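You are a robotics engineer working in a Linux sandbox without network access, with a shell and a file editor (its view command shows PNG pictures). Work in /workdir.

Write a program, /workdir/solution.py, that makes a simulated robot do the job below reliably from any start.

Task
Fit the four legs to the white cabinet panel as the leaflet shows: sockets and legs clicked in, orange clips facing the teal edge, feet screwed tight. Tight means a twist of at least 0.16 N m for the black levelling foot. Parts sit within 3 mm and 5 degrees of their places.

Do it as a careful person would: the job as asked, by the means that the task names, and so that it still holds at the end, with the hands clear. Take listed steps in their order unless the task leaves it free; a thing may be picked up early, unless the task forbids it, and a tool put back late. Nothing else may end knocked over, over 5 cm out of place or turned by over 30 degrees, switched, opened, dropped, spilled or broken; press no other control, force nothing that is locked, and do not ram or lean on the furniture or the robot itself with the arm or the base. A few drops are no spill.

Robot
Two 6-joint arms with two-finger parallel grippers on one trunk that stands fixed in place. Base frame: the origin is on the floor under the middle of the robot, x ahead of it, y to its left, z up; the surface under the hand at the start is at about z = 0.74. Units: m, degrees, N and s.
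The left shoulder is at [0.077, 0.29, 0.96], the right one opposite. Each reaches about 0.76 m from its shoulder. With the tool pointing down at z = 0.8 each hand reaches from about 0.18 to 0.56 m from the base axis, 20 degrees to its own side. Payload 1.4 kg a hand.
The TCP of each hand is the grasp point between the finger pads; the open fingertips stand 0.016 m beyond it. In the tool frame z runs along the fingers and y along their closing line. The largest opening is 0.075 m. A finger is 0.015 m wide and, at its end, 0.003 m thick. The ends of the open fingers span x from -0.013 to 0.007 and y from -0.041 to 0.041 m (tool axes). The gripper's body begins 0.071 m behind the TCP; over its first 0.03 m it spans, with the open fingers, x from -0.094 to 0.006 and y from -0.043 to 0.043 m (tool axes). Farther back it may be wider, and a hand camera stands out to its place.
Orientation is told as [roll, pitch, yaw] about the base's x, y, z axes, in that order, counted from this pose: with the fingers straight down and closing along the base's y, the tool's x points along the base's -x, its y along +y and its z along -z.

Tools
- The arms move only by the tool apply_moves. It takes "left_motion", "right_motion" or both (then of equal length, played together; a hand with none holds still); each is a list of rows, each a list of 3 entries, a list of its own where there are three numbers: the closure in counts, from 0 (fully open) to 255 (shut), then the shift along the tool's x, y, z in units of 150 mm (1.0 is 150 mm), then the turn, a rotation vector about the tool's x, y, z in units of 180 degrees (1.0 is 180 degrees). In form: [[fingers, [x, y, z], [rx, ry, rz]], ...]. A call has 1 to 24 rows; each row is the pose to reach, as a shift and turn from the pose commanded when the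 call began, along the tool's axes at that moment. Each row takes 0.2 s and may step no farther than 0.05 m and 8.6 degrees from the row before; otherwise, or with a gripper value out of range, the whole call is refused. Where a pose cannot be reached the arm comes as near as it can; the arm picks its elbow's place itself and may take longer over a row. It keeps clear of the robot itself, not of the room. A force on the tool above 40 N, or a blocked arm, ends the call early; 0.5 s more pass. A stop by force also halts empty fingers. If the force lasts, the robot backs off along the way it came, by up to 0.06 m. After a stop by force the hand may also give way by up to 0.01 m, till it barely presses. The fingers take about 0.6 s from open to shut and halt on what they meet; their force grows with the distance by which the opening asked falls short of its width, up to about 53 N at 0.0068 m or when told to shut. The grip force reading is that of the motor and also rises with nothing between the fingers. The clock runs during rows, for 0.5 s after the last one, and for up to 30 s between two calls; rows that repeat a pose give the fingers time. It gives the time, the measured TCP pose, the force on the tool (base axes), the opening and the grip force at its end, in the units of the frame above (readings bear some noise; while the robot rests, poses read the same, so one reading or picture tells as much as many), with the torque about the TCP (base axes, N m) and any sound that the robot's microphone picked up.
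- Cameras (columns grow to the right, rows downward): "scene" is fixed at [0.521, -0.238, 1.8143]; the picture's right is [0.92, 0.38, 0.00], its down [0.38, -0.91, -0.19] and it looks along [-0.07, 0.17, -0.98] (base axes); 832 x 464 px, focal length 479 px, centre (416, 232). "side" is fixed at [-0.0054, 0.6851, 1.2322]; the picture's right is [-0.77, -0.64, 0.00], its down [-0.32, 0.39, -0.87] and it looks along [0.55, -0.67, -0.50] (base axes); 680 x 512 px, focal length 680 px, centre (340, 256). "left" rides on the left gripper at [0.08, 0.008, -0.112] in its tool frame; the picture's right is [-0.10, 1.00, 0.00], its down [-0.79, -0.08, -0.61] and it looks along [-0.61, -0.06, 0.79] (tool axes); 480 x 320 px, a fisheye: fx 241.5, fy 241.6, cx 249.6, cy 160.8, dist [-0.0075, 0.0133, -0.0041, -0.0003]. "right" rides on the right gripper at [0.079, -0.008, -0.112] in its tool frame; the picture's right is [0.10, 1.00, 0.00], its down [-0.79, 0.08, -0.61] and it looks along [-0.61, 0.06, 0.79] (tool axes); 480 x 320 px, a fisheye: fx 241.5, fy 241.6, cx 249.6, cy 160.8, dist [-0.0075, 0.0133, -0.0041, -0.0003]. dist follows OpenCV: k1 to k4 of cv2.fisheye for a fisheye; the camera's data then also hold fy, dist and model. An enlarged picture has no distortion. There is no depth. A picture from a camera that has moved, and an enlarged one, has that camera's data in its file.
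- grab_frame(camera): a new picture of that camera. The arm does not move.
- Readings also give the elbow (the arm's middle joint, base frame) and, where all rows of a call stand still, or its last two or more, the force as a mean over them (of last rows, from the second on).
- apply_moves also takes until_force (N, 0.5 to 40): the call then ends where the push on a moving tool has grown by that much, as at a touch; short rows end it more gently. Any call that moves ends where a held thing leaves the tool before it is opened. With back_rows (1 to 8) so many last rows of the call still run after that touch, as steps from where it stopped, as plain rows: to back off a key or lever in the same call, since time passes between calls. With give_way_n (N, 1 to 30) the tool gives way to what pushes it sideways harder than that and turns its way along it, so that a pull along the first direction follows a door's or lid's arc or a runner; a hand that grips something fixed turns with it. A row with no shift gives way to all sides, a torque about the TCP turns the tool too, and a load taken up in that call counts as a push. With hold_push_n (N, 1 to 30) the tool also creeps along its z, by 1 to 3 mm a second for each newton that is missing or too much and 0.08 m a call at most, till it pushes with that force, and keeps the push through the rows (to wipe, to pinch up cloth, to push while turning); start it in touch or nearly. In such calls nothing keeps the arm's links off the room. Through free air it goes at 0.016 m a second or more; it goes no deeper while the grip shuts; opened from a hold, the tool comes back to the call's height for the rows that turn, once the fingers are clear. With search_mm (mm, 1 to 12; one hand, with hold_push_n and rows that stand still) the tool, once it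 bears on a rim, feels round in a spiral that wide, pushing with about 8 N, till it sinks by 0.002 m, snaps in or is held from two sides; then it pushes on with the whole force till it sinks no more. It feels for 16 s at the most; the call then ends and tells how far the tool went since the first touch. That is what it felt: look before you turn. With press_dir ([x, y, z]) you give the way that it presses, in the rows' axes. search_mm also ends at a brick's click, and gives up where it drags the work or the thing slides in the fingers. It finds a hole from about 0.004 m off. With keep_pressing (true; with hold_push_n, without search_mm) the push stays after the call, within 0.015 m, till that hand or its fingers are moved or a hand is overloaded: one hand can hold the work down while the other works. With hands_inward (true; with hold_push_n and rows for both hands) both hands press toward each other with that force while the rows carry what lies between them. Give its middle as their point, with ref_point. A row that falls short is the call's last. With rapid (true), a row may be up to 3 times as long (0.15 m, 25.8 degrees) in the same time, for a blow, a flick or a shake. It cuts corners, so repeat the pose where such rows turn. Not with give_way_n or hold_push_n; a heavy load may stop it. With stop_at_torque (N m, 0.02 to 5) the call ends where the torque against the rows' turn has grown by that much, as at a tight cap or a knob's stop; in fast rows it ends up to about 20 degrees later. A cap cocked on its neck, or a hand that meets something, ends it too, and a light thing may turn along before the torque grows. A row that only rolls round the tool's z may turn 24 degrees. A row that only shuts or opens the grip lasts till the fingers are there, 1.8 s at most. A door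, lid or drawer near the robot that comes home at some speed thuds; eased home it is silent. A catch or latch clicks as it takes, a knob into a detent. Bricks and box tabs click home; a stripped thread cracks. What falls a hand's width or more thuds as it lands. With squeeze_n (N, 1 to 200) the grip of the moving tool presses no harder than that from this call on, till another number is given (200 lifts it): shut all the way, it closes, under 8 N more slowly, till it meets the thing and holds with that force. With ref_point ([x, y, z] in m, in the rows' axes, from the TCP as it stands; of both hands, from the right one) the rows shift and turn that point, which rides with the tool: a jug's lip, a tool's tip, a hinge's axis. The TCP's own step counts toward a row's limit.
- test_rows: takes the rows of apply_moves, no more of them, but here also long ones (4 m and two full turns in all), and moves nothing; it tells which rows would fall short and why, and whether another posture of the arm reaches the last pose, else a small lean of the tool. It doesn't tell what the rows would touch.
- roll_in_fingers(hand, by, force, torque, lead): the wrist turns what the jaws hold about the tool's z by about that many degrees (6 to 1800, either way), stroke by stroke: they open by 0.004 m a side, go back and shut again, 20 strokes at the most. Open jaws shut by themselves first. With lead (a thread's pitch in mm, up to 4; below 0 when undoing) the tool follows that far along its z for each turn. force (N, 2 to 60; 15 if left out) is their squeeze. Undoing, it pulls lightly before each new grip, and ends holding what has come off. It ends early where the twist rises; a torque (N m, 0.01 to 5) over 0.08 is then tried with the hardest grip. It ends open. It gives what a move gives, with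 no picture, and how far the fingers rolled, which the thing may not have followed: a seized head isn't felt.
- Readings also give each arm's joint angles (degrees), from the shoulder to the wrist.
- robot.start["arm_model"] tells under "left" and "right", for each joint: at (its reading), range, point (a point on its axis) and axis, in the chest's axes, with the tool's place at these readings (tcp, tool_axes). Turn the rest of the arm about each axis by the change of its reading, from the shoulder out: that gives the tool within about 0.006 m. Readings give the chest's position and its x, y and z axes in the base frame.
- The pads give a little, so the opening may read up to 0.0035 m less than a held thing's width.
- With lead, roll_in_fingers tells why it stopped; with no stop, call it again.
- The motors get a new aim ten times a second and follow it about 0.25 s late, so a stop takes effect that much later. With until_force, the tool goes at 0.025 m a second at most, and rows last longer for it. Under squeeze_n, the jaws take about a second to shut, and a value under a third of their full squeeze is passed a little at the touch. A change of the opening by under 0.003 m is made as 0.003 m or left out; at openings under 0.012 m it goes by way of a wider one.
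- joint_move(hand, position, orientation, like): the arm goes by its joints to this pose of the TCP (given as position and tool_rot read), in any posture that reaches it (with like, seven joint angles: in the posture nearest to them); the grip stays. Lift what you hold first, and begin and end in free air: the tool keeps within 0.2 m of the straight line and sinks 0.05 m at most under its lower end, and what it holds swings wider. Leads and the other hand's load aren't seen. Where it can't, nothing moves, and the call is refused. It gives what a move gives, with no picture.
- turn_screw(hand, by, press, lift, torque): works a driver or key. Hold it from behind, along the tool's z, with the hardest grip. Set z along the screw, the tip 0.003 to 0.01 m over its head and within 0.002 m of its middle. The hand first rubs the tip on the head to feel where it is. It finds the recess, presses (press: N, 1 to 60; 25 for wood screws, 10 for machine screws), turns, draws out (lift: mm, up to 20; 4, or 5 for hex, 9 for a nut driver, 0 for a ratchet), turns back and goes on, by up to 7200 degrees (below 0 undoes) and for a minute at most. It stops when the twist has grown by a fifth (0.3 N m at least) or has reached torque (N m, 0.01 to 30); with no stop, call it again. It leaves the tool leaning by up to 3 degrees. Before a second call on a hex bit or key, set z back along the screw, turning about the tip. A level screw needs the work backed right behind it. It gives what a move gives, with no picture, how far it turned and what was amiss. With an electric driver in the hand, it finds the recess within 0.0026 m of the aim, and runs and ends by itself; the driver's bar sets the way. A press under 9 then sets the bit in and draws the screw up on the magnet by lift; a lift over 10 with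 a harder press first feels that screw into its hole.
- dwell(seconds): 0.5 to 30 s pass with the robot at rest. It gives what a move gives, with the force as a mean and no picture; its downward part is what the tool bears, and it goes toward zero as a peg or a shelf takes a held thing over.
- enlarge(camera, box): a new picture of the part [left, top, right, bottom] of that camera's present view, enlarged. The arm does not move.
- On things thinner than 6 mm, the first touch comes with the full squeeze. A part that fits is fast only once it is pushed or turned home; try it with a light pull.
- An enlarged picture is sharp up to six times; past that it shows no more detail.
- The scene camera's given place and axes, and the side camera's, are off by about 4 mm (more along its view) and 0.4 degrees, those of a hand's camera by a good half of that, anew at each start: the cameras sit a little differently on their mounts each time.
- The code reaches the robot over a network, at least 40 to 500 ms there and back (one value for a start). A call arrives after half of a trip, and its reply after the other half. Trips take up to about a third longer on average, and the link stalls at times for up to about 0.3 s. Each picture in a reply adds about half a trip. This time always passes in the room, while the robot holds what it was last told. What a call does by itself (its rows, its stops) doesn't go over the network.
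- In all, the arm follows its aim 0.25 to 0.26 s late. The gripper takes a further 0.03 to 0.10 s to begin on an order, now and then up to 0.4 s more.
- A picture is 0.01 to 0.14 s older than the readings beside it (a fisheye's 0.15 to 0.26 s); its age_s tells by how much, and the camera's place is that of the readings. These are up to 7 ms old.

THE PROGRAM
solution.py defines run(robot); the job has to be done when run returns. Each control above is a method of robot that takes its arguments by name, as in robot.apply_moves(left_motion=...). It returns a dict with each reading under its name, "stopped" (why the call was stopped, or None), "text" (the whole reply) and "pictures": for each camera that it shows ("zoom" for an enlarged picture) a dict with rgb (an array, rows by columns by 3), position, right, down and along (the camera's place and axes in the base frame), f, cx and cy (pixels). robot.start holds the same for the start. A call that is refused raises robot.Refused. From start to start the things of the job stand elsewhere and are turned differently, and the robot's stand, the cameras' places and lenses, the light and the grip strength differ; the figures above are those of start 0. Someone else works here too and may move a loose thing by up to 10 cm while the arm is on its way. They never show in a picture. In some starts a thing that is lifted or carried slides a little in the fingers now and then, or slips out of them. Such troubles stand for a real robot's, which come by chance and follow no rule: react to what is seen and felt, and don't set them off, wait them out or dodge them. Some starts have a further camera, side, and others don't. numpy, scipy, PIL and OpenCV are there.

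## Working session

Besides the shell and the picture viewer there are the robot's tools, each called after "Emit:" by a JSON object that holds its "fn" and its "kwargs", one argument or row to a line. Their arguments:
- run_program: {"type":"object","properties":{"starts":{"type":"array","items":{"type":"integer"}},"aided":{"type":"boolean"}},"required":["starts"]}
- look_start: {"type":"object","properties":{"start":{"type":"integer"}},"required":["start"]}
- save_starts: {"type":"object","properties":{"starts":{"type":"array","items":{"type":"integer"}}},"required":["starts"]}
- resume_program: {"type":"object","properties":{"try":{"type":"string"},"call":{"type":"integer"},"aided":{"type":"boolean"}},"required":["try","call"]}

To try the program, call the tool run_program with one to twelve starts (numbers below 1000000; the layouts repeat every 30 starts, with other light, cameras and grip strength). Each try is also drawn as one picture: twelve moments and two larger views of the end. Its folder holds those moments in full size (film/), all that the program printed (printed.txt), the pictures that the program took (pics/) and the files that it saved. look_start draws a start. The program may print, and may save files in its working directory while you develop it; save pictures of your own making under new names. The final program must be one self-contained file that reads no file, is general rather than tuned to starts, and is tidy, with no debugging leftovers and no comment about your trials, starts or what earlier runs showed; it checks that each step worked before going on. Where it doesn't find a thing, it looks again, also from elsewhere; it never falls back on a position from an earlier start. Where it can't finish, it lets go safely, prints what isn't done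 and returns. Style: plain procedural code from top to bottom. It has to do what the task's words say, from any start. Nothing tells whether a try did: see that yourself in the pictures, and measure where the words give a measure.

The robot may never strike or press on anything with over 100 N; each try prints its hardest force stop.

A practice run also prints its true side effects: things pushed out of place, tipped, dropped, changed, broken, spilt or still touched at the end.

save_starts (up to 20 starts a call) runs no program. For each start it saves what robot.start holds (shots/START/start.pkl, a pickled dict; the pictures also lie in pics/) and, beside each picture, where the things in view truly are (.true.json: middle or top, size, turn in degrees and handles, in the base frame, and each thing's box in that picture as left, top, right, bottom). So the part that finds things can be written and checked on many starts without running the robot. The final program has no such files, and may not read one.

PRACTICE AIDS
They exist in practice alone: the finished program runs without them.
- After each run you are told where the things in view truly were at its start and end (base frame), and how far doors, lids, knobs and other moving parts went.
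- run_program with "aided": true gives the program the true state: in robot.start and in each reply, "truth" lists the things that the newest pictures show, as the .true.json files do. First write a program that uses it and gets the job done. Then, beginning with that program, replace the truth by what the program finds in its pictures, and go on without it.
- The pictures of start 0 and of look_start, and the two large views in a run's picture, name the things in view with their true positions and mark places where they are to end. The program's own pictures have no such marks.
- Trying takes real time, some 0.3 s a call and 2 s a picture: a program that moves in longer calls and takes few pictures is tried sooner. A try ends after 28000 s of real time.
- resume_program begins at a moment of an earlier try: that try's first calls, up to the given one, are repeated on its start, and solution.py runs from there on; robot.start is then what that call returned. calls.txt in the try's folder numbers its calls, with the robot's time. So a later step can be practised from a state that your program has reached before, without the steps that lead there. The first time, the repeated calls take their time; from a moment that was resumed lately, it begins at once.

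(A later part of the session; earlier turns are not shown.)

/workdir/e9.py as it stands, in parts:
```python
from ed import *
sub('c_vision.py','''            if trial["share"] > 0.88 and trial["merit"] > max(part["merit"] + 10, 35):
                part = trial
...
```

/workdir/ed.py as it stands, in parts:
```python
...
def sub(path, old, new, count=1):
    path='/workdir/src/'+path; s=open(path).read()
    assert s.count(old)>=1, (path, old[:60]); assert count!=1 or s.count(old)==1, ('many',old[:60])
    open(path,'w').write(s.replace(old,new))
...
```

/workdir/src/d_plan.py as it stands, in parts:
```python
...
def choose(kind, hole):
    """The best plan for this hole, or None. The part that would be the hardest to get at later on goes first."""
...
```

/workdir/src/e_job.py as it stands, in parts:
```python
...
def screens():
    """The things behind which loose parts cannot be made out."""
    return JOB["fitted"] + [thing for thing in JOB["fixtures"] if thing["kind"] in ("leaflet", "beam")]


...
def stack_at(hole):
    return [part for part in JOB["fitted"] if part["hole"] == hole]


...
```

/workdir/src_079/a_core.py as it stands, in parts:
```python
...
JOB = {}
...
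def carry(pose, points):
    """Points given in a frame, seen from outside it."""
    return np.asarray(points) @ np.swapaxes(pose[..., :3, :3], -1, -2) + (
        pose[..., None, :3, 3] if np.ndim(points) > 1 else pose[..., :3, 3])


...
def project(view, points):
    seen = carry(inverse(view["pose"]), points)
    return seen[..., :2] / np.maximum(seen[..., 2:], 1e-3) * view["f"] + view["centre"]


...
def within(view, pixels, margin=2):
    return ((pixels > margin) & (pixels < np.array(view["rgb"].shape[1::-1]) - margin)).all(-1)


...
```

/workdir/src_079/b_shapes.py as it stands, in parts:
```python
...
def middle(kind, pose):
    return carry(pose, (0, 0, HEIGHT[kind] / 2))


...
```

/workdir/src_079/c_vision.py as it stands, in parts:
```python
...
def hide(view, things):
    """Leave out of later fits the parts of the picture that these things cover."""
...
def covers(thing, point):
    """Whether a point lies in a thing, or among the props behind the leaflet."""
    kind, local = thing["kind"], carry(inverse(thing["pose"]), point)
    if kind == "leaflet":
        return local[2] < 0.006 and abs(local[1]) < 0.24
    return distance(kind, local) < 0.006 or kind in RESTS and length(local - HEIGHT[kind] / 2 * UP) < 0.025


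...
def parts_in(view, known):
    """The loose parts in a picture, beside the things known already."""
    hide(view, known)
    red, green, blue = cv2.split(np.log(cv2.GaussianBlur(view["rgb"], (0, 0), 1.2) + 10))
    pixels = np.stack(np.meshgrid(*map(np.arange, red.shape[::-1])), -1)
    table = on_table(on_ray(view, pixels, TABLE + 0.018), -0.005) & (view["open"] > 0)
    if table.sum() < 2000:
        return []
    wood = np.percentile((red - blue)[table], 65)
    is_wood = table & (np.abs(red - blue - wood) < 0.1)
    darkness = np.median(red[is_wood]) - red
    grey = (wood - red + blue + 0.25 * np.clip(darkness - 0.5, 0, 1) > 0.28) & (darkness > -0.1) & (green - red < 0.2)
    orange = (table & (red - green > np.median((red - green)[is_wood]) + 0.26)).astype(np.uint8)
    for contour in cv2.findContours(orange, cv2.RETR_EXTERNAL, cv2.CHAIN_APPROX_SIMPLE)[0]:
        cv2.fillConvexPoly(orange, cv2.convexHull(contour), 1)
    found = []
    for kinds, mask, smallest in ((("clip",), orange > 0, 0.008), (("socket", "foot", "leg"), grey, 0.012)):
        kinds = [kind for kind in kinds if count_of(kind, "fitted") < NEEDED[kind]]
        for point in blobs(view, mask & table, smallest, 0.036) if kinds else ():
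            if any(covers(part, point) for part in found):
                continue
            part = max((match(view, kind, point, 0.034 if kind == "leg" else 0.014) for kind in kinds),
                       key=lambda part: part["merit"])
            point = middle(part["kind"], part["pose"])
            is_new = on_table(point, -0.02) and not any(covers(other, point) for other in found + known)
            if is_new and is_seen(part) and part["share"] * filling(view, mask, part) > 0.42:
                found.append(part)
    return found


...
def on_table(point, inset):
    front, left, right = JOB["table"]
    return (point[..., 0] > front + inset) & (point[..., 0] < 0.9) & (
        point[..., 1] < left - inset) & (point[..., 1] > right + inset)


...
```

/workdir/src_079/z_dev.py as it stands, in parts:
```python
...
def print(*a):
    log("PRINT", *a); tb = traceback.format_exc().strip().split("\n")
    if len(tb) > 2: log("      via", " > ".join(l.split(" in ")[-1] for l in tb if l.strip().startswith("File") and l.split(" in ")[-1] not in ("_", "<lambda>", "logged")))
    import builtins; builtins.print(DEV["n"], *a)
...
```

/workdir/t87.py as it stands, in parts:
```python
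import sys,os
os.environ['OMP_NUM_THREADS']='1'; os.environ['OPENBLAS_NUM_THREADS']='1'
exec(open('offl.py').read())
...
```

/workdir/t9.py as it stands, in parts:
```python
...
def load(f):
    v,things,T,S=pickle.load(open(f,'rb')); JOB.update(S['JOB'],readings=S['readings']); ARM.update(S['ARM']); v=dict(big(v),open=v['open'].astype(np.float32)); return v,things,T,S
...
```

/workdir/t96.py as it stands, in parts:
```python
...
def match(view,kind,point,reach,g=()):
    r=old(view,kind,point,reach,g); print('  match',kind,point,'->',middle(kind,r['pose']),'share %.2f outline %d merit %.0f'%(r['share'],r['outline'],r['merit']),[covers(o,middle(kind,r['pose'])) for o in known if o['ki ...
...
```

```bash
cd /workdir && cat src/d_plan.py
```

```text
# ---------------------------------------------------------------- keeping clear

# Balls that stand for a part in the hand: x, y, z, radius.
PART_BALLS = {
    "socket": [(0, 0, 0.02, 0.028)],
    "leg": [(0, 0, z, 0.018) for z in (0.012, 0.037, 0.063, 0.088)],
    "clip": [(0, 0, 0.008, 0.023), (0.036, -0.015, 0.008, 0.012), (0.036, 0.015, 0.008, 0.012)],
    "foot": [(0, 0, 0.02, 0.028)],
}
# Balls along the arm: the link, then x, y, z, radius.
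ARM_BALLS = np.array([(2, 0, 0, 0.1, 0.045), (2, 0, 0, 0.18, 0.042), (3, 0, 0, 0, 0.042), (3, -0.06, 0, 0.03, 0.036),
                      (4, 0, 0, 0, 0.04), (4, -0.07, 0, 0, 0.039), (5, 0, 0, 0.04, 0.035)])


def hand_balls(gap):
    """Balls that fill the gripper and its camera: x, y, z in the tool frame, radius, and the room it should have."""
    balls = []
    for count, z in enumerate((0.0145, 0.006, -0.006, -0.02, -0.036, -0.05), 2):
        radius = np.interp(z, (-0.055, 0.016), (0.011, 0.0015))
        front = np.interp(z, (-0.052, 0.016), (-0.094, -0.007))
        balls += [(x, side * (gap / 2 + radius), z, radius, 0.0042 - 0.08 * z)
                  for x in np.linspace(front + 1.4 * radius, 0.006 - radius, count) for side in (-1, 1)]
    balls += [(x, side * (gap / 2 + 0.013), -0.06, 0.012, 0.008) for x in np.linspace(-0.083, -0.005, 6)
              for side in (-1, 1)]
    balls += [(x, y, -0.077, 0.016, 0.009) for x in (-0.08, -0.056, -0.032, -0.008) for y in (-0.029, 0, 0.029)]
    balls += [(x, y, -0.1, 0.016, 0.011) for x in (-0.08, -0.044, -0.008) for y in (-0.029, 0.029)]
    balls += [(x, 0, -0.125, 0.013, 0.01) for x in (0.01, 0.033, 0.056)]
    housing = box_corners((-0.008, -0.016, -0.008, 0.008, 0.016, 0.008))
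    camera = carry(shift(0.086, 0, -0.117) @ spin("y", -CAMERA_TILT), housing)
    return np.array(balls + [(*corner, 0.006, 0.009) for corner in camera])


def obstacles(part=None):
    """All things but this part, which may be one that is only thought to be elsewhere."""
    own = part and part.get("was", part)
    return [thing for thing in JOB["fixtures"] + JOB["loose"] + JOB["fitted"] + [JOB["panel"]] if thing is not own]


def distance_to(things, points):
    """How far each point is from the nearest of the things, up to 0.1 m."""
    flat = points.reshape(-1, 3)
    nearest = np.full(len(flat), 0.1)
    for thing in things:
        hull = carry(thing["pose"], hull_points(thing["kind"]))
        near = np.arange(len(flat))
        for axis in (2, 1, 0):
            values = flat[near, axis]
            near = near[(values > hull[:, axis].min() - 0.07) & (values < hull[:, axis].max() + 0.07)]
        if len(near):
            local = carry(inverse(thing["pose"]), flat[near])
            nearest[near] = np.minimum(nearest[near], distance(thing["kind"], local))
    return nearest.reshape(points.shape[:-1])


def in_sight(eye, points):
    """Which of the points nothing hides from the eye."""
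    hits = [first_hit(thing["kind"], carry(inverse(thing["pose"]), eye), unit(points - eye) @ thing["pose"][:3, :3])
            for thing in JOB["fixtures"] + JOB["fitted"]]
    return np.min(np.where(np.greater(hits, 0), hits, np.inf), 0) > length(points - eye) - 0.005


def ball_places(frames, balls):
    """Where these balls of the hand and those of the arm lie, for each set of frames."""
    arm = [carry(frames[:, int(ball[0])], ball[1:4])[:, None] for ball in ARM_BALLS]
    return np.concatenate([carry(frames[:, 6], balls[:, :3])] + arm, 1)


def clearances(hand, q, balls, things):
    """For each row of motor angles, the room round each of these balls and of the arm's, and what it should be.

    The robot guards its own body by the motors' angles, wherever the hand truly is, so both count there.
    """
    frames = true_links(hand, q)
    points = ball_places(frames, balls)
    room = np.minimum(distance_to(things, points), distance_to(BODY, ball_places(links(hand, q), balls)) - 0.003)
    for link, size in ((1, UPPER_ARM), (2, FOREARM)):
        local = carry(inverse(frames[:, link]), points[:, :len(balls)])
        local[..., 2] -= np.clip(local[..., 2], 0, size)
        room[:, :len(balls)] = np.minimum(room[:, :len(balls)], length(local) - 0.042)
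    return room - np.append(balls[:, 3], ARM_BALLS[:, 4]), np.append(balls[:, 4], [0.012] * len(ARM_BALLS))


def raised(tool, up, back):
    """A tool pose, raised and drawn back along the fingers."""
    return shift(z=up) @ tool @ shift(z=-back)


def rate(hand, tools, gap, things, ways=((0, 0),), costs=0.0):
    """Add to the costs of tool poses for tight places, tight joints, a straight elbow and a wrist bent square.

    Each pose is tried raised and drawn back along the fingers by each pair of lengths in ways; inf rules it out.
    """
    flat = tools.reshape(-1, 4, 4)
    worst = np.where(np.isfinite(costs) & (tools[..., 2, 2] < 0.2), 0, np.inf).ravel()
    for way in ways:
        alive = np.flatnonzero(np.isfinite(worst))
        q = motor_angles(hand, raised(flat[alive], *way))
        worst[alive[slack(q) < 0]] = np.inf
        alive, q = alive[slack(q) >= 0], q[slack(q) >= 0]
        room, wanted = clearances(hand, q, hand_balls(gap), things)
        ease = (room / wanted).min(1)
        cost = 6 * np.maximum(1.3 - ease, 0) ** 2 + 2 * np.maximum(1 - slack(q) / (12 * DEG), 0) ** 2
        cost += 3 * np.maximum(1 - (q[:, 2] - JOINT_LOW[2]) / (30 * DEG), 0) ** 2
        cost += np.maximum(np.abs(q[:, 4]) / (20 * DEG) - 3, 0) ** 2
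        fits = (room > (0.4 - 0.04 * JOB["setbacks"]) * wanted - 0.0008).all(1)
        worst[alive] = np.maximum(worst[alive], np.where(fits, cost, np.inf))
    return costs + worst.reshape(tools.shape[:-2])


def route(hand, start, goal, gap, held, margin=0.025):
    """Waypoints from start to goal (motor angles) that keep the margin from all things, or None."""
    balls, things = hand_balls(gap), obstacles()
    if held:
        extra = np.array(PART_BALLS[held["kind"]])
        balls = np.vstack([balls, np.c_[carry(held["grip"], extra[:, :3]), extra[:, 3], extra[:, 3]]])
    ends = np.array([start, goal])
    at_ends = clearances(hand, ends, balls, things)[0].min(1)

    def is_clear(q):
        moved = vector_of((inverse(links(hand, ends)[:, None, 6]) @ links(hand, q)[:, 6]).reshape(-1, 4, 4))
        away = (length(moved[:, :3]) + 0.1 * length(moved[:, 3:])).reshape(2, -1)
        need = np.minimum((at_ends[:, None] - 0.002 + 0.15 * away).min(0), margin)
        return clearances(hand, q, balls, things)[0].min(1) > need

    known = {}

    def is_open(first, second):
        key = first.tobytes() + second.tobytes()
        if key not in known:
            known[key] = is_clear(np.linspace(first, second, int(np.abs(second - first).max() / 0.04) + 4)[1:-1]).all()
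        return known[key]

    if is_open(start, goal):
        return [goal]
    vias = [start + share * (goal - start) - (0, back, fold, 0, 0, 0) for share in (0, 0.15, 0.5, 0.85, 1)
            for back in (0.12, 0.25, 0.45, 0.7) for fold in (-0.25, 0, 0.15)]
    vias = np.vstack([vias, ends.repeat(40, 0) + JOB["chance"].normal((0, -0.2, 0, 0, 0, 0), 0.2, (80, 6))])
    vias = vias[slack(vias) > 0]
    vias = vias[is_clear(vias)]
    weights = np.array([1, 1, 1, 0.5, 0.4, 0.25])
    lengths = length((vias - start) * weights)[:, None] + length((vias[:, None] - vias) * weights) + length(
        (vias - goal) * weights) - 0.15 * np.eye(len(vias))
    for first, second in zip(*np.unravel_index(np.argsort(lengths, axis=None), lengths.shape)):
        way = [start, vias[first], vias[second], goal]
        if all(is_open(way[k], way[k + 1]) for k in (0, 2, 1)):
            return way[1:]
        if len(known) > 400:
            break
    return None


# ---------------------------------------------------------------- choosing grips

WIDTH = {"socket": 0.044, "leg": 0.032, "clip": 0.044, "foot": 0.0556}
OPENING = {"socket": 0.060, "leg": 0.041, "clip": 0.060, "foot": 0.072}
# Bottom up, a socket is gripped like a foot, and a foot like a socket.
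TWIN = {"socket": "foot", "foot": "socket"}
# Heights of a part's lower end over the panel: where it meets its hole or leg, and where it then comes to rest.
RIM = {"socket": 0.0, "leg": 0.028, "clip": 0.105, "foot": 0.105}
SEAT = {"socket": -0.012, "leg": 0.005, "clip": 0.028, "foot": 0.096}
HOVER, DRAG, ROLL = 0.045, 0.055, 0.032


def grips(kind, awkward=False):
    """Tool poses in a part's frame, by the turn about its axis and the style of grip, and what each costs.

    A style is a tilt from the axis, a height on it, and how far the tool stays short of it. A leg that the
    hand's camera sees end on hides its own lower end.
    """
    styles = []
    for tilt in np.arange(-90, 91, 3.75 if awkward and kind != "leg" else 7.5) * DEG:
        tip = 0.008 * np.cos(tilt) + 0.007 * abs(np.sin(tilt))
        height, short = {"socket": (0.02 + tip, 0.008), "clip": (0.004 + tip, 0.008), "foot": (0.029, 0.004),
                         "leg": (0.078, 0.007)}[kind]
        end_on = np.exp(-((tilt + CAMERA_TILT) / (14 * DEG)) ** 2)
        styles.append((tilt, height, short, 4 * end_on if kind == "leg" else 0.6 * tilt**2))
        if awkward and kind != "leg" and abs(tilt) > 30 * DEG:
            styles.append((tilt, height, 0.013, 2 + 0.6 * tilt**2))
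    if awkward and kind == "leg":
        styles += [(side * tilt * DEG, height, short, 300 * (short - 0.007) + 1)
                   for side in (-1, 1) for tilt in range(45, 150, 15)
                   for height in (0.015, 0.05, 0.085) for short in (0.007, 0.011, 0.0145, 0.0175, 0.02)]
        # At the limit of reach, just the nearer end can be pinched.
        styles += [(side * (90 + end * slant) * DEG, 0.05 - end * out, short, 300 * (short - 0.007 + out - 0.038) + 3)
                   for side in (-1, 1) for end in (-1, 1) for slant in (37.5, 45, 49, 52.5)
                   for out in (0.042, 0.046, 0.05) for short in (0.011, 0.0145)]
    tilt, height, short, costs = np.array(styles).T
    azimuth = np.arange(0, 360, 7.5 if awkward else 10)[:, None] * DEG
    tools = shift(z=height) @ spin("z", azimuth) @ pointing(0, tilt) @ shift(z=-short)
    balls = hand_balls(WIDTH[kind] + 0.005)
    tried = tools if kind == "clip" else tools[:1]
    fits = (distance(kind, carry(tried, balls[:, :3])) - balls[:, 3]).min(-1) > 0.0015
    return tools, np.where(fits, costs, np.inf) + 0 * azimuth


def is_upturned(part):
    return part["kind"] in TWIN and tilt_of(part["pose"]) > 125


def grips_on(part, awkward):
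    """The grips that suit a part the way it lies."""
    if not is_upturned(part):
        return grips(part["kind"], awkward)
    tools, costs = grips(TWIN[part["kind"]], awkward)
    return shift(z=0.04) @ spin("x", np.pi) @ tools, np.where(tools[..., 2, 2] < -0.4, costs, np.inf)


def gripped_as(kind, tools):
    """The kind whose width and opening go with these tool poses in a part's frame."""
    return TWIN[kind] if kind in TWIN and tools[..., 2, 2].mean() > 0.25 else kind


def seat(kind, hole):
    return JOB["panel"]["pose"] @ shift(*HOLES[hole]) @ shift(z=SEAT[kind])


def strain(hand, tools, force):
    """The cost of pressing down with that force, by how far the soft joints have to be wound up.

    The robot refuses an aim that lies in its own body, even if the hand never gets there.
    """
    wound = motor_angles(hand, tools, -force * UP)
    cost = (np.abs(wound - motor_angles(hand, tools)).max(-1) / (13 * DEG)) ** 4
    room = clearances(hand, wound.reshape(-1, 6), hand_balls(0.04)[-35:], [])[0].min(1).reshape(cost.shape)
    return np.where((slack(wound) > -2 * DEG) & (room > 0.008), np.minimum(cost, 4), 5)


def placing_costs(hand, kind, hole, tools, costs=0.0):
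    """The costs of putting a part in at this hole, for tool poses given in its frame."""
    tools, top = seat(kind, hole) @ tools, RIM[kind] - SEAT[kind] + 0.03
    ways = [(up, 0) for up in np.linspace(0, top, int(top / 0.03) + 2)]
    costs = rate(hand, tools, OPENING[kind], obstacles(), ways, costs)
    return costs + (strain(hand, tools, 24) if kind == "socket" else 1 - tools[..., 2, 2] ** 2)


def way_out(kind):
    """The steps in lifting a part, each up and back along the fingers. A socket may stand in a rack."""
    return (0.018, 0) if kind == "socket" else (0.009, 0.012), (0.018, 0.03)


def picking_costs(hand, part, tools, costs=0.0, more_things=()):
    """The costs of taking a part up or putting it down, for tool poses given in its frame."""
    gap, things = OPENING[gripped_as(part["kind"], tools)], [*obstacles(part), *more_things]
    tools = part["pose"] @ tools
    costs = np.where((tools[..., 2, 2] < -0.4) & (np.abs(tools[..., 2, 1]) < 0.64), costs, np.inf)
    costs = rate(hand, tools, gap, things + [part], ((0, 0), (0, 0.02), (0, HOVER)), costs)
    return np.maximum(costs, rate(hand, tools, gap, things, way_out(part["kind"]), usable(costs)))


def usable(costs):
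    return np.where(np.isinf(costs), np.inf, 0.0)


def turned_freely(kind, costs):
    """A round part may be put down with any turn about its axis; a clip should have leeway to either side."""
    if kind == "clip":
        return costs + np.isinf(np.roll(costs, 1, 0)) + np.isinf(np.roll(costs, -1, 0))
    return costs.min(0)


def free_spots(part):
    """The part in poses in which it could be put down for a new grip, at the roomiest spots near the arms."""
    kind = part["kind"]
    points = np.stack(np.meshgrid(np.arange(0.26, 0.62, 0.02), np.arange(-0.5, 0.5, 0.02), TABLE + 0.02), -1)
    points = points.reshape(-1, 3)[on_table(points.reshape(-1, 3), 0.07)]
    on_panel = np.abs(carry(inverse(JOB["panel"]["pose"]), points)[:, :2] / (0.06, 0.09)).max(1) < 1
    things = [thing for thing in obstacles(part) if thing["kind"] not in ("table", "panel")]
    room = np.where(on_panel, distance_to(things, points + 0.02 * UP), distance_to(things + [JOB["panel"]], points))
    merits = np.where(room > (0.058 if kind == "leg" else 0.046), np.minimum(room, 0.07), -np.inf)
    merits -= 0.05 * length(points[:, :2] - (0.38, 0)) + JOB["chance"].uniform(0, 0.005, len(points))
    spots = []
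    while np.isfinite(merits.max()) and len(spots) < 6:
        spots.append(points[merits.argmax()])
        merits[length(points - spots[-1]) < 0.08] = -np.inf
    tilts = (90,) if kind == "leg" else [tilt for tilt in RESTS[kind] if tilt < tilt_of(part["pose"]) + 20]
    return [{"kind": kind, "pose": resting(kind, spot, tilt, azimuth * DEG)} for spot in spots for tilt in tilts
            for azimuth in (range(0, 360, 45) if tilt or kind == "clip" else [0])]


def best_of(costs):
    """The least of the costs, with a little chance in it so that a second try goes another way, and its index."""
    costs = costs + JOB["chance"].uniform(0, 0.02 + 0.3 * JOB["setbacks"], costs.shape)
    return costs.min(), np.unravel_index(costs.argmin(), costs.shape)


def doubt_of(part):
    """The cost of a part that showed badly, or that has been missed at this place before."""
    misses = sum(length(middle(part["kind"], part["pose"]) - point) < 0.02 for point in JOB["misses"])
    return 2.4 * misses + 2.7 * (part.get("merit", 99) < 30)


def pick_options(parts, awkward):
    """Each hand on each of the parts, with the costs of its grips."""
    options = [(hand, part, picking_costs(hand, part, *grips_on(part, awkward)) + doubt_of(part))
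               for part in parts for hand in HANDS]
    return [option for option in options if np.isfinite(option[2]).any()]


def staging_plans(options, placing):
    """Plans to put one of the parts down where a better grip can be had; placing holds the costs from then on."""
    plans = []
    for hand in HANDS:
        mine = [option for option in options if option[0] == hand]
        if not mine:
            continue
        kind = mine[0][1]["kind"]
        (tools, costs), (plain_tools, plain_costs) = grips_on(mine[0][1], True), grips(kind)
        easiest = turned_freely(kind, np.min([option[2] for option in mine], 0))
        for spot in free_spots(mine[0][1]):
            level = np.abs((spot["pose"] @ tools)[..., 2, 1]) < (0.1 if tilt_of(spot["pose"]) > 60 else 0.5)
            worthwhile = level & (easiest < easiest.min() + 4)
            putting = turned_freely(kind, picking_costs(hand, spot, tools, np.where(worthwhile, 0, np.inf)))
            if np.isfinite(putting).any():
                onward = min(picking_costs(other, spot, plain_tools, plain_costs + placing[other]).min()
                             for other in HANDS)
                onward = 4 + min(onward, 30 + tilt_of(spot["pose"]) / 10)
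                plans += [{"cost": best_of(picking + putting + onward)[0], "hand": hand, "part": part, "tools": tools,
                           "costs": costs + putting, "spot": spot} for _, part, picking in mine]
    return plans


def hardship(part, more_things=()):
    """The cost of the easiest grip in which a part can be taken up."""
    return min(picking_costs(hand, part, *grips_on(part, True), more_things).min() for hand in HANDS)


def remoteness(part):
    """The cost of a part's place, by its distance from the shoulders and the grips that it leaves."""
    reach = min(length(middle(part["kind"], part["pose"]) - SHOULDER[hand]) for hand in HANDS)
    return 60 * max(reach - 0.6, 0) + min(hardship(part), 12)


def drag_ways(part):
    """The best strokes by which to draw a part to a better place, with their costs. A leg goes along or across."""
    kind, axis, present = part["kind"], part["pose"][:3, 2], remoteness(part)
    things = [thing for thing in obstacles(part) if thing["kind"] != "table"]
    strokes = np.vstack([circle(DRAG, 0, 4), circle(ROLL, 0, 2)]) if kind == "leg" else circle(DRAG, 0, 12)
    ways = []
    for stroke in carry(spin("z", np.arctan2(axis[1], axis[0]) + np.pi / 2), strokes):
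        halfway, moved = (dict(part, pose=shift(*share * stroke) @ part["pose"], was=part) for share in (0.5, 1))
        end, cost = middle(kind, moved["pose"]), remoteness(moved)
        room = distance_to(things, np.array([outline(halfway), outline(moved)])).min()
        if on_table(end, 0.025) and cost < present:
            ways.append((cost + 250 * max(0.012 - room, 0) + 2 * ~in_sight(JOB["scene_eye"], end[None])[0], stroke))
    return sorted(ways, key=lambda way: way[0])[:4]


def fingertip_poses(tips):
    """Tool poses, turned at random, with the lowest corner of the shut fingertips at these points, and that corner."""
    turns = JOB["chance"].uniform((-180, 0, -180), (180, 68, 180), (len(tips), 3)).T * DEG
    tools = shift(*tips.T) @ pointing(*turns[:2]) @ spin("z", turns[2])
    corners = FINGERTIP[carry(tools, FINGERTIP)[..., 2].argmin(1)]
    return tools @ shift(*-corners.T), corners


def drag_plans(part):
    """Plans to draw a part out of an awkward place with shut fingertips: in a clip, on a foot, behind the rest.

    A short stroke on top of a leg rolls it.
    """
    kind, things, plans = part["kind"], obstacles(part), []
    centre, top = middle(kind, part["pose"]), outline(part)[:, 2].max()
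    if kind == "leg" and not 60 < tilt_of(part["pose"]) < 120:
        return []
    for way_cost, stroke in drag_ways(part):
        way = unit(stroke)
        on_top = length(stroke) < DRAG - 0.001 or kind == "foot" and abs(part["pose"][2, 2]) > 0.9
        back = ((centre - outline(part)) @ way).max()
        behind = (0.003, 0.007) if on_top else (0, 0.012) if kind == "clip" else (back, back + 0.022)
        heights = (top + 0.004,) * 2 if on_top else (support(centre)[0] + 0.003, centre[2] + 0.003)
        tips = centre - way * JOB["chance"].uniform(*behind, (40000, 1))
        tips[:, 2] = JOB["chance"].uniform(*heights, len(tips))
        tools, corners = fingertip_poses(tips)
        near = (0.005, 0.012) if on_top else (0.03, 0)
        nearer = shift(*way * (0 if on_top or kind == "clip" else 0.005))
        for hand in HANDS:
            costs = rate(hand, tools, 0, things + [part], ((0, 0), np.divide(near, 2), near, (0.02, HOVER)),
                         np.arccos(-tools[:, 2, 2]) ** 2 + 150 * (tips[:, 2] - tips[:, 2].min()))
            for change, others in ((nearer, things + [part]), (shift(*stroke), things)):
                costs = rate(hand, change @ tools, 0, others, ((0, 0), near), costs)
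            if np.isfinite(costs).any():
                cost, index = best_of(costs)
                plans.append({"cost": 10 + (way_cost + cost) / 2, "hand": hand, "part": part, "tool": tools[index],
                              "stroke": stroke, "near": near, "fingertip": corners[index] if on_top else None})
    return plans


def clip_touches(side):
    """Tool poses in a clip's frame in which the shut fingers just touch that end of its plate, and their costs.

    From a good pose they would touch it at much the same turn even if they were a little off.
    """
    tools = fingertip_poses(JOB["chance"].uniform((0.03, 0, -0.002), (0.05, 0, 0.008), (12000, 3)))[0]
    rims = [FINGERTIP[[0, 1, 3, 2]] * (1, 1 + 90 * back, 1) - np.outer((1.2, 1.2, 0, 0), (back, 0, 0)) - back * UP
            for back in np.arange(0, 0.02, 0.002)]
    skin = np.concatenate([np.linspace(rim, np.roll(rim, 1, 0), 6)[1:] for rim in rims]).reshape(-1, 3)
    points, touches = carry(tools, skin), []
    for offset in circle(0.003, 0, 6)[:, (0, 2, 1)]:
        x, y, z = np.moveaxis(points + offset, -1, 0)
        plate = np.interp(np.hypot(x, y), (0.0365, 0.0385, 0.0422, 0.0457), (9.5, 20.8, 31.4, 28.8), right=-180) * DEG
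        touches.append(np.where((z > 0) & (z < HEIGHT["clip"]), side * np.arctan2(y, x) - plate, np.pi).min(1))
    spread = np.std(touches, 0) / DEG
    good = (spread < 2.5) & (np.max(touches, 0) < 0)
    return spin("z", -side * np.mean(touches, 0)[good]) @ tools[good], spread[good]


def plans_for(parts, kind, hole):
    """Plans for getting one of these parts to the hole, or at least nearer to it."""
    plans, placing = [], {}

    def least():
        return min((plan["cost"] for plan in plans), default=np.inf)

    for awkward in (False, True):
        if least() < 7:
            break
        tools, costs = grips(kind, awkward)
        options = pick_options([part for part in parts if not is_upturned(part)], awkward)
        if awkward and kind == "leg":
            break
        placing[awkward] = {hand: turned_freely(kind, placing_costs(hand, kind, hole, tools, usable(costs)))
                            for hand in HANDS}
        for hand, part, picking in options:
            way = length(part["pose"][:2, 3] - seat(kind, hole)[:2, 3])
            plans.append({"cost": best_of(picking + placing[awkward][hand] + way)[0], "hand": hand, "part": part,
                          "tools": tools, "costs": costs + placing[awkward][hand]})
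    if least() > 7:
        plans += staging_plans(options, placing[False])
        plans += staging_plans(pick_options(filter(is_upturned, parts), True), placing[False])
    if least() > 12:
        plans += [plan for part in parts for plan in drag_plans(part)]
    return [plan for plan in plans if np.isfinite(plan["cost"])]


def choose(kind, hole):
    """The best plan for this hole, or None. The part that would be the hardest to get at later on goes first."""
    parts = [part for part in JOB["loose"] if part["kind"] == kind]
    later = [{"kind": kind, "pose": seat(kind, other)} for other in range(len(HOLES))]
    ranks = [(hardship(part, later), part) for part in parts if doubt_of(part) < 5 and JOB["setbacks"] < 6]
    for group in [[part] for rank, part in sorted(ranks, key=lambda entry: -entry[0]) if rank > 5] + [parts]:
        plans = plans_for(group, kind, hole)
        if plans:
            return min(plans, key=lambda plan: plan["cost"])
    return None
```

```bash
cd /workdir && cat > t97.py <<'EOF'
exec(open('/workdir/t9.py').read().split("if __name__")[0])
np.set_printoptions(precision=3,suppress=True)
v,things,T,S=load('runs/080_start329/z_0415_search.pkl')
hide(v,screens()+JOB['loose'])
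p=match(v,'leg',np.array([0.674,-0.237,0.758]),0.034)
JOB['loose'].append(dict(p,hidden=True))
print([ (q['kind'],q['hole']) for q in JOB['fitted']])
hole=[h for h in range(4) if not any(q['kind']=='leg' for q in stack_at(h))][0]
for sb in (0,3,6):
    JOB['setbacks']=sb; t=time.time(); pl=choose('leg',hole)
    print(sb, None if not pl else (pl['hand'],pl['cost'],'stroke' in pl and pl['stroke'],'spot' in pl), '%.0fs'%(time.time()-t))
EOF
python t97.py
```

```text
[('socket', 1), ('socket', 0), ('socket', 3), ('socket', 2), ('leg', 1), ('leg', 0), ('leg', 3)]
0 ('right', np.float64(9.082658923055362), False, True) 2s
3 ('right', np.float64(9.447794506668892), False, True) 2s
6 ('right', np.float64(9.35622152150018), False, True) 2s
```

```bash
cd /workdir && cat > /tmp/e.py <<'EOF'
from ed import *
sub('c_vision.py','''            is_new = on_table(point, -0.02) and not any(covers(other, point) for other in found + known)
''','''            is_plain = "on_camera" in view and part["share"] > 0.9
            rivals = [other for other in found + known if other["kind"] != "leaflet" or not is_plain]
            is_new = on_table(point, -0.02) and not any(covers(other, point) for other in rivals)
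''')
EOF
PYTHONPATH=. python /tmp/e.py && python t96.py | tail -1
cat > t98.py <<'EOF'
import os,sys
os.environ['OMP_NUM_THREADS']='1'; os.environ['OPENBLAS_NUM_THREADS']='1'
exec(open('/workdir/t9.py').read().split("if __name__")[0])
np.set_printoptions(precision=3,suppress=True)
n=0
for f in sorted(glob.glob('runs/*/z_*_search.pkl'))[::-1][int(sys.argv[1])::2]:
    try: v,things,T,S=load(f)
    except Exception as e: print(f,'load',e); continue
    leaf=[t for t in JOB['fixtures'] if t['kind']=='leaflet'][0]
    if not within(v,project(v,carry(leaf['pose'],np.array([(0,-0.22,-0.03),(0,0.22,-0.03),(0.1,0.22,-0.1),(0.1,-0.22,-0.1)])))).any(): continue
    n+=1
    JOB['fitted']=[p for p in JOB['fitted']]
    try: ps=parts_in(v,screens()+JOB['loose'])
    except Exception as e: print(f,'err',repr(e)); continue
    for p in ps:
        if covers(leaf,middle(p['kind'],p['pose'])): print(f,p['kind'],middle(p['kind'],p['pose']),'%.2f %d'%(p['share'],p['outline']),flush=True)
print('done',n)
EOF
(timeout 500 python t98.py 0 > t98_0.txt 2>&1 &) ; timeout 500 python t98.py 1 > t98_1.txt 2>&1; sleep 5; cat t98_0.txt t98_1.txt | cut -c1-150 | tail -30
```

```text
[('leg', np.float64(0.9706870205262128), np.int64(85))]
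runs/052_start217/z_0801_search.pkl foot [ 0.687 -0.192  0.765] 0.91 112
runs/037_start127/z_0510_search.pkl foot [0.697 0.213 0.765] 0.91 104
runs/033_start67/z_0432_search.pkl socket [0.715 0.222 0.761] 0.91 73
done 173
runs/080_start329/z_0415_search.pkl leg [ 0.662 -0.233  0.755] 0.97 85
runs/052_start217/z_0893_search.pkl foot [ 0.69  -0.193  0.765] 0.90 113
done 149
```

```bash
cd /workdir && sed -i 's/is_plain = "on_camera" in view and part\["share"\] > 0.9$/is_plain = "on_camera" in view and part["share"] > 0.95/' src/c_vision.py && grep -n is_plain src/c_vision.py && ./mk.sh final && awk 'length>120' solution.py | wc -l && rm -rf src_086 && cp -r src src_086 && cp solution.py solution_086.py && grep -n "DEV\|pickle\|open(" solution.py | head
```

```text
290:            is_plain = "on_camera" in view and part["share"] > 0.95
291:            rivals = [other for other in found + known if other["kind"] != "leaflet" or not is_plain]
2216 solution.py
0
1022:    def is_open(first, second):
1028:    if is_open(start, goal):
1040:        if all(is_open(way[k], way[k + 1]) for k in (0, 2, 1)):
```

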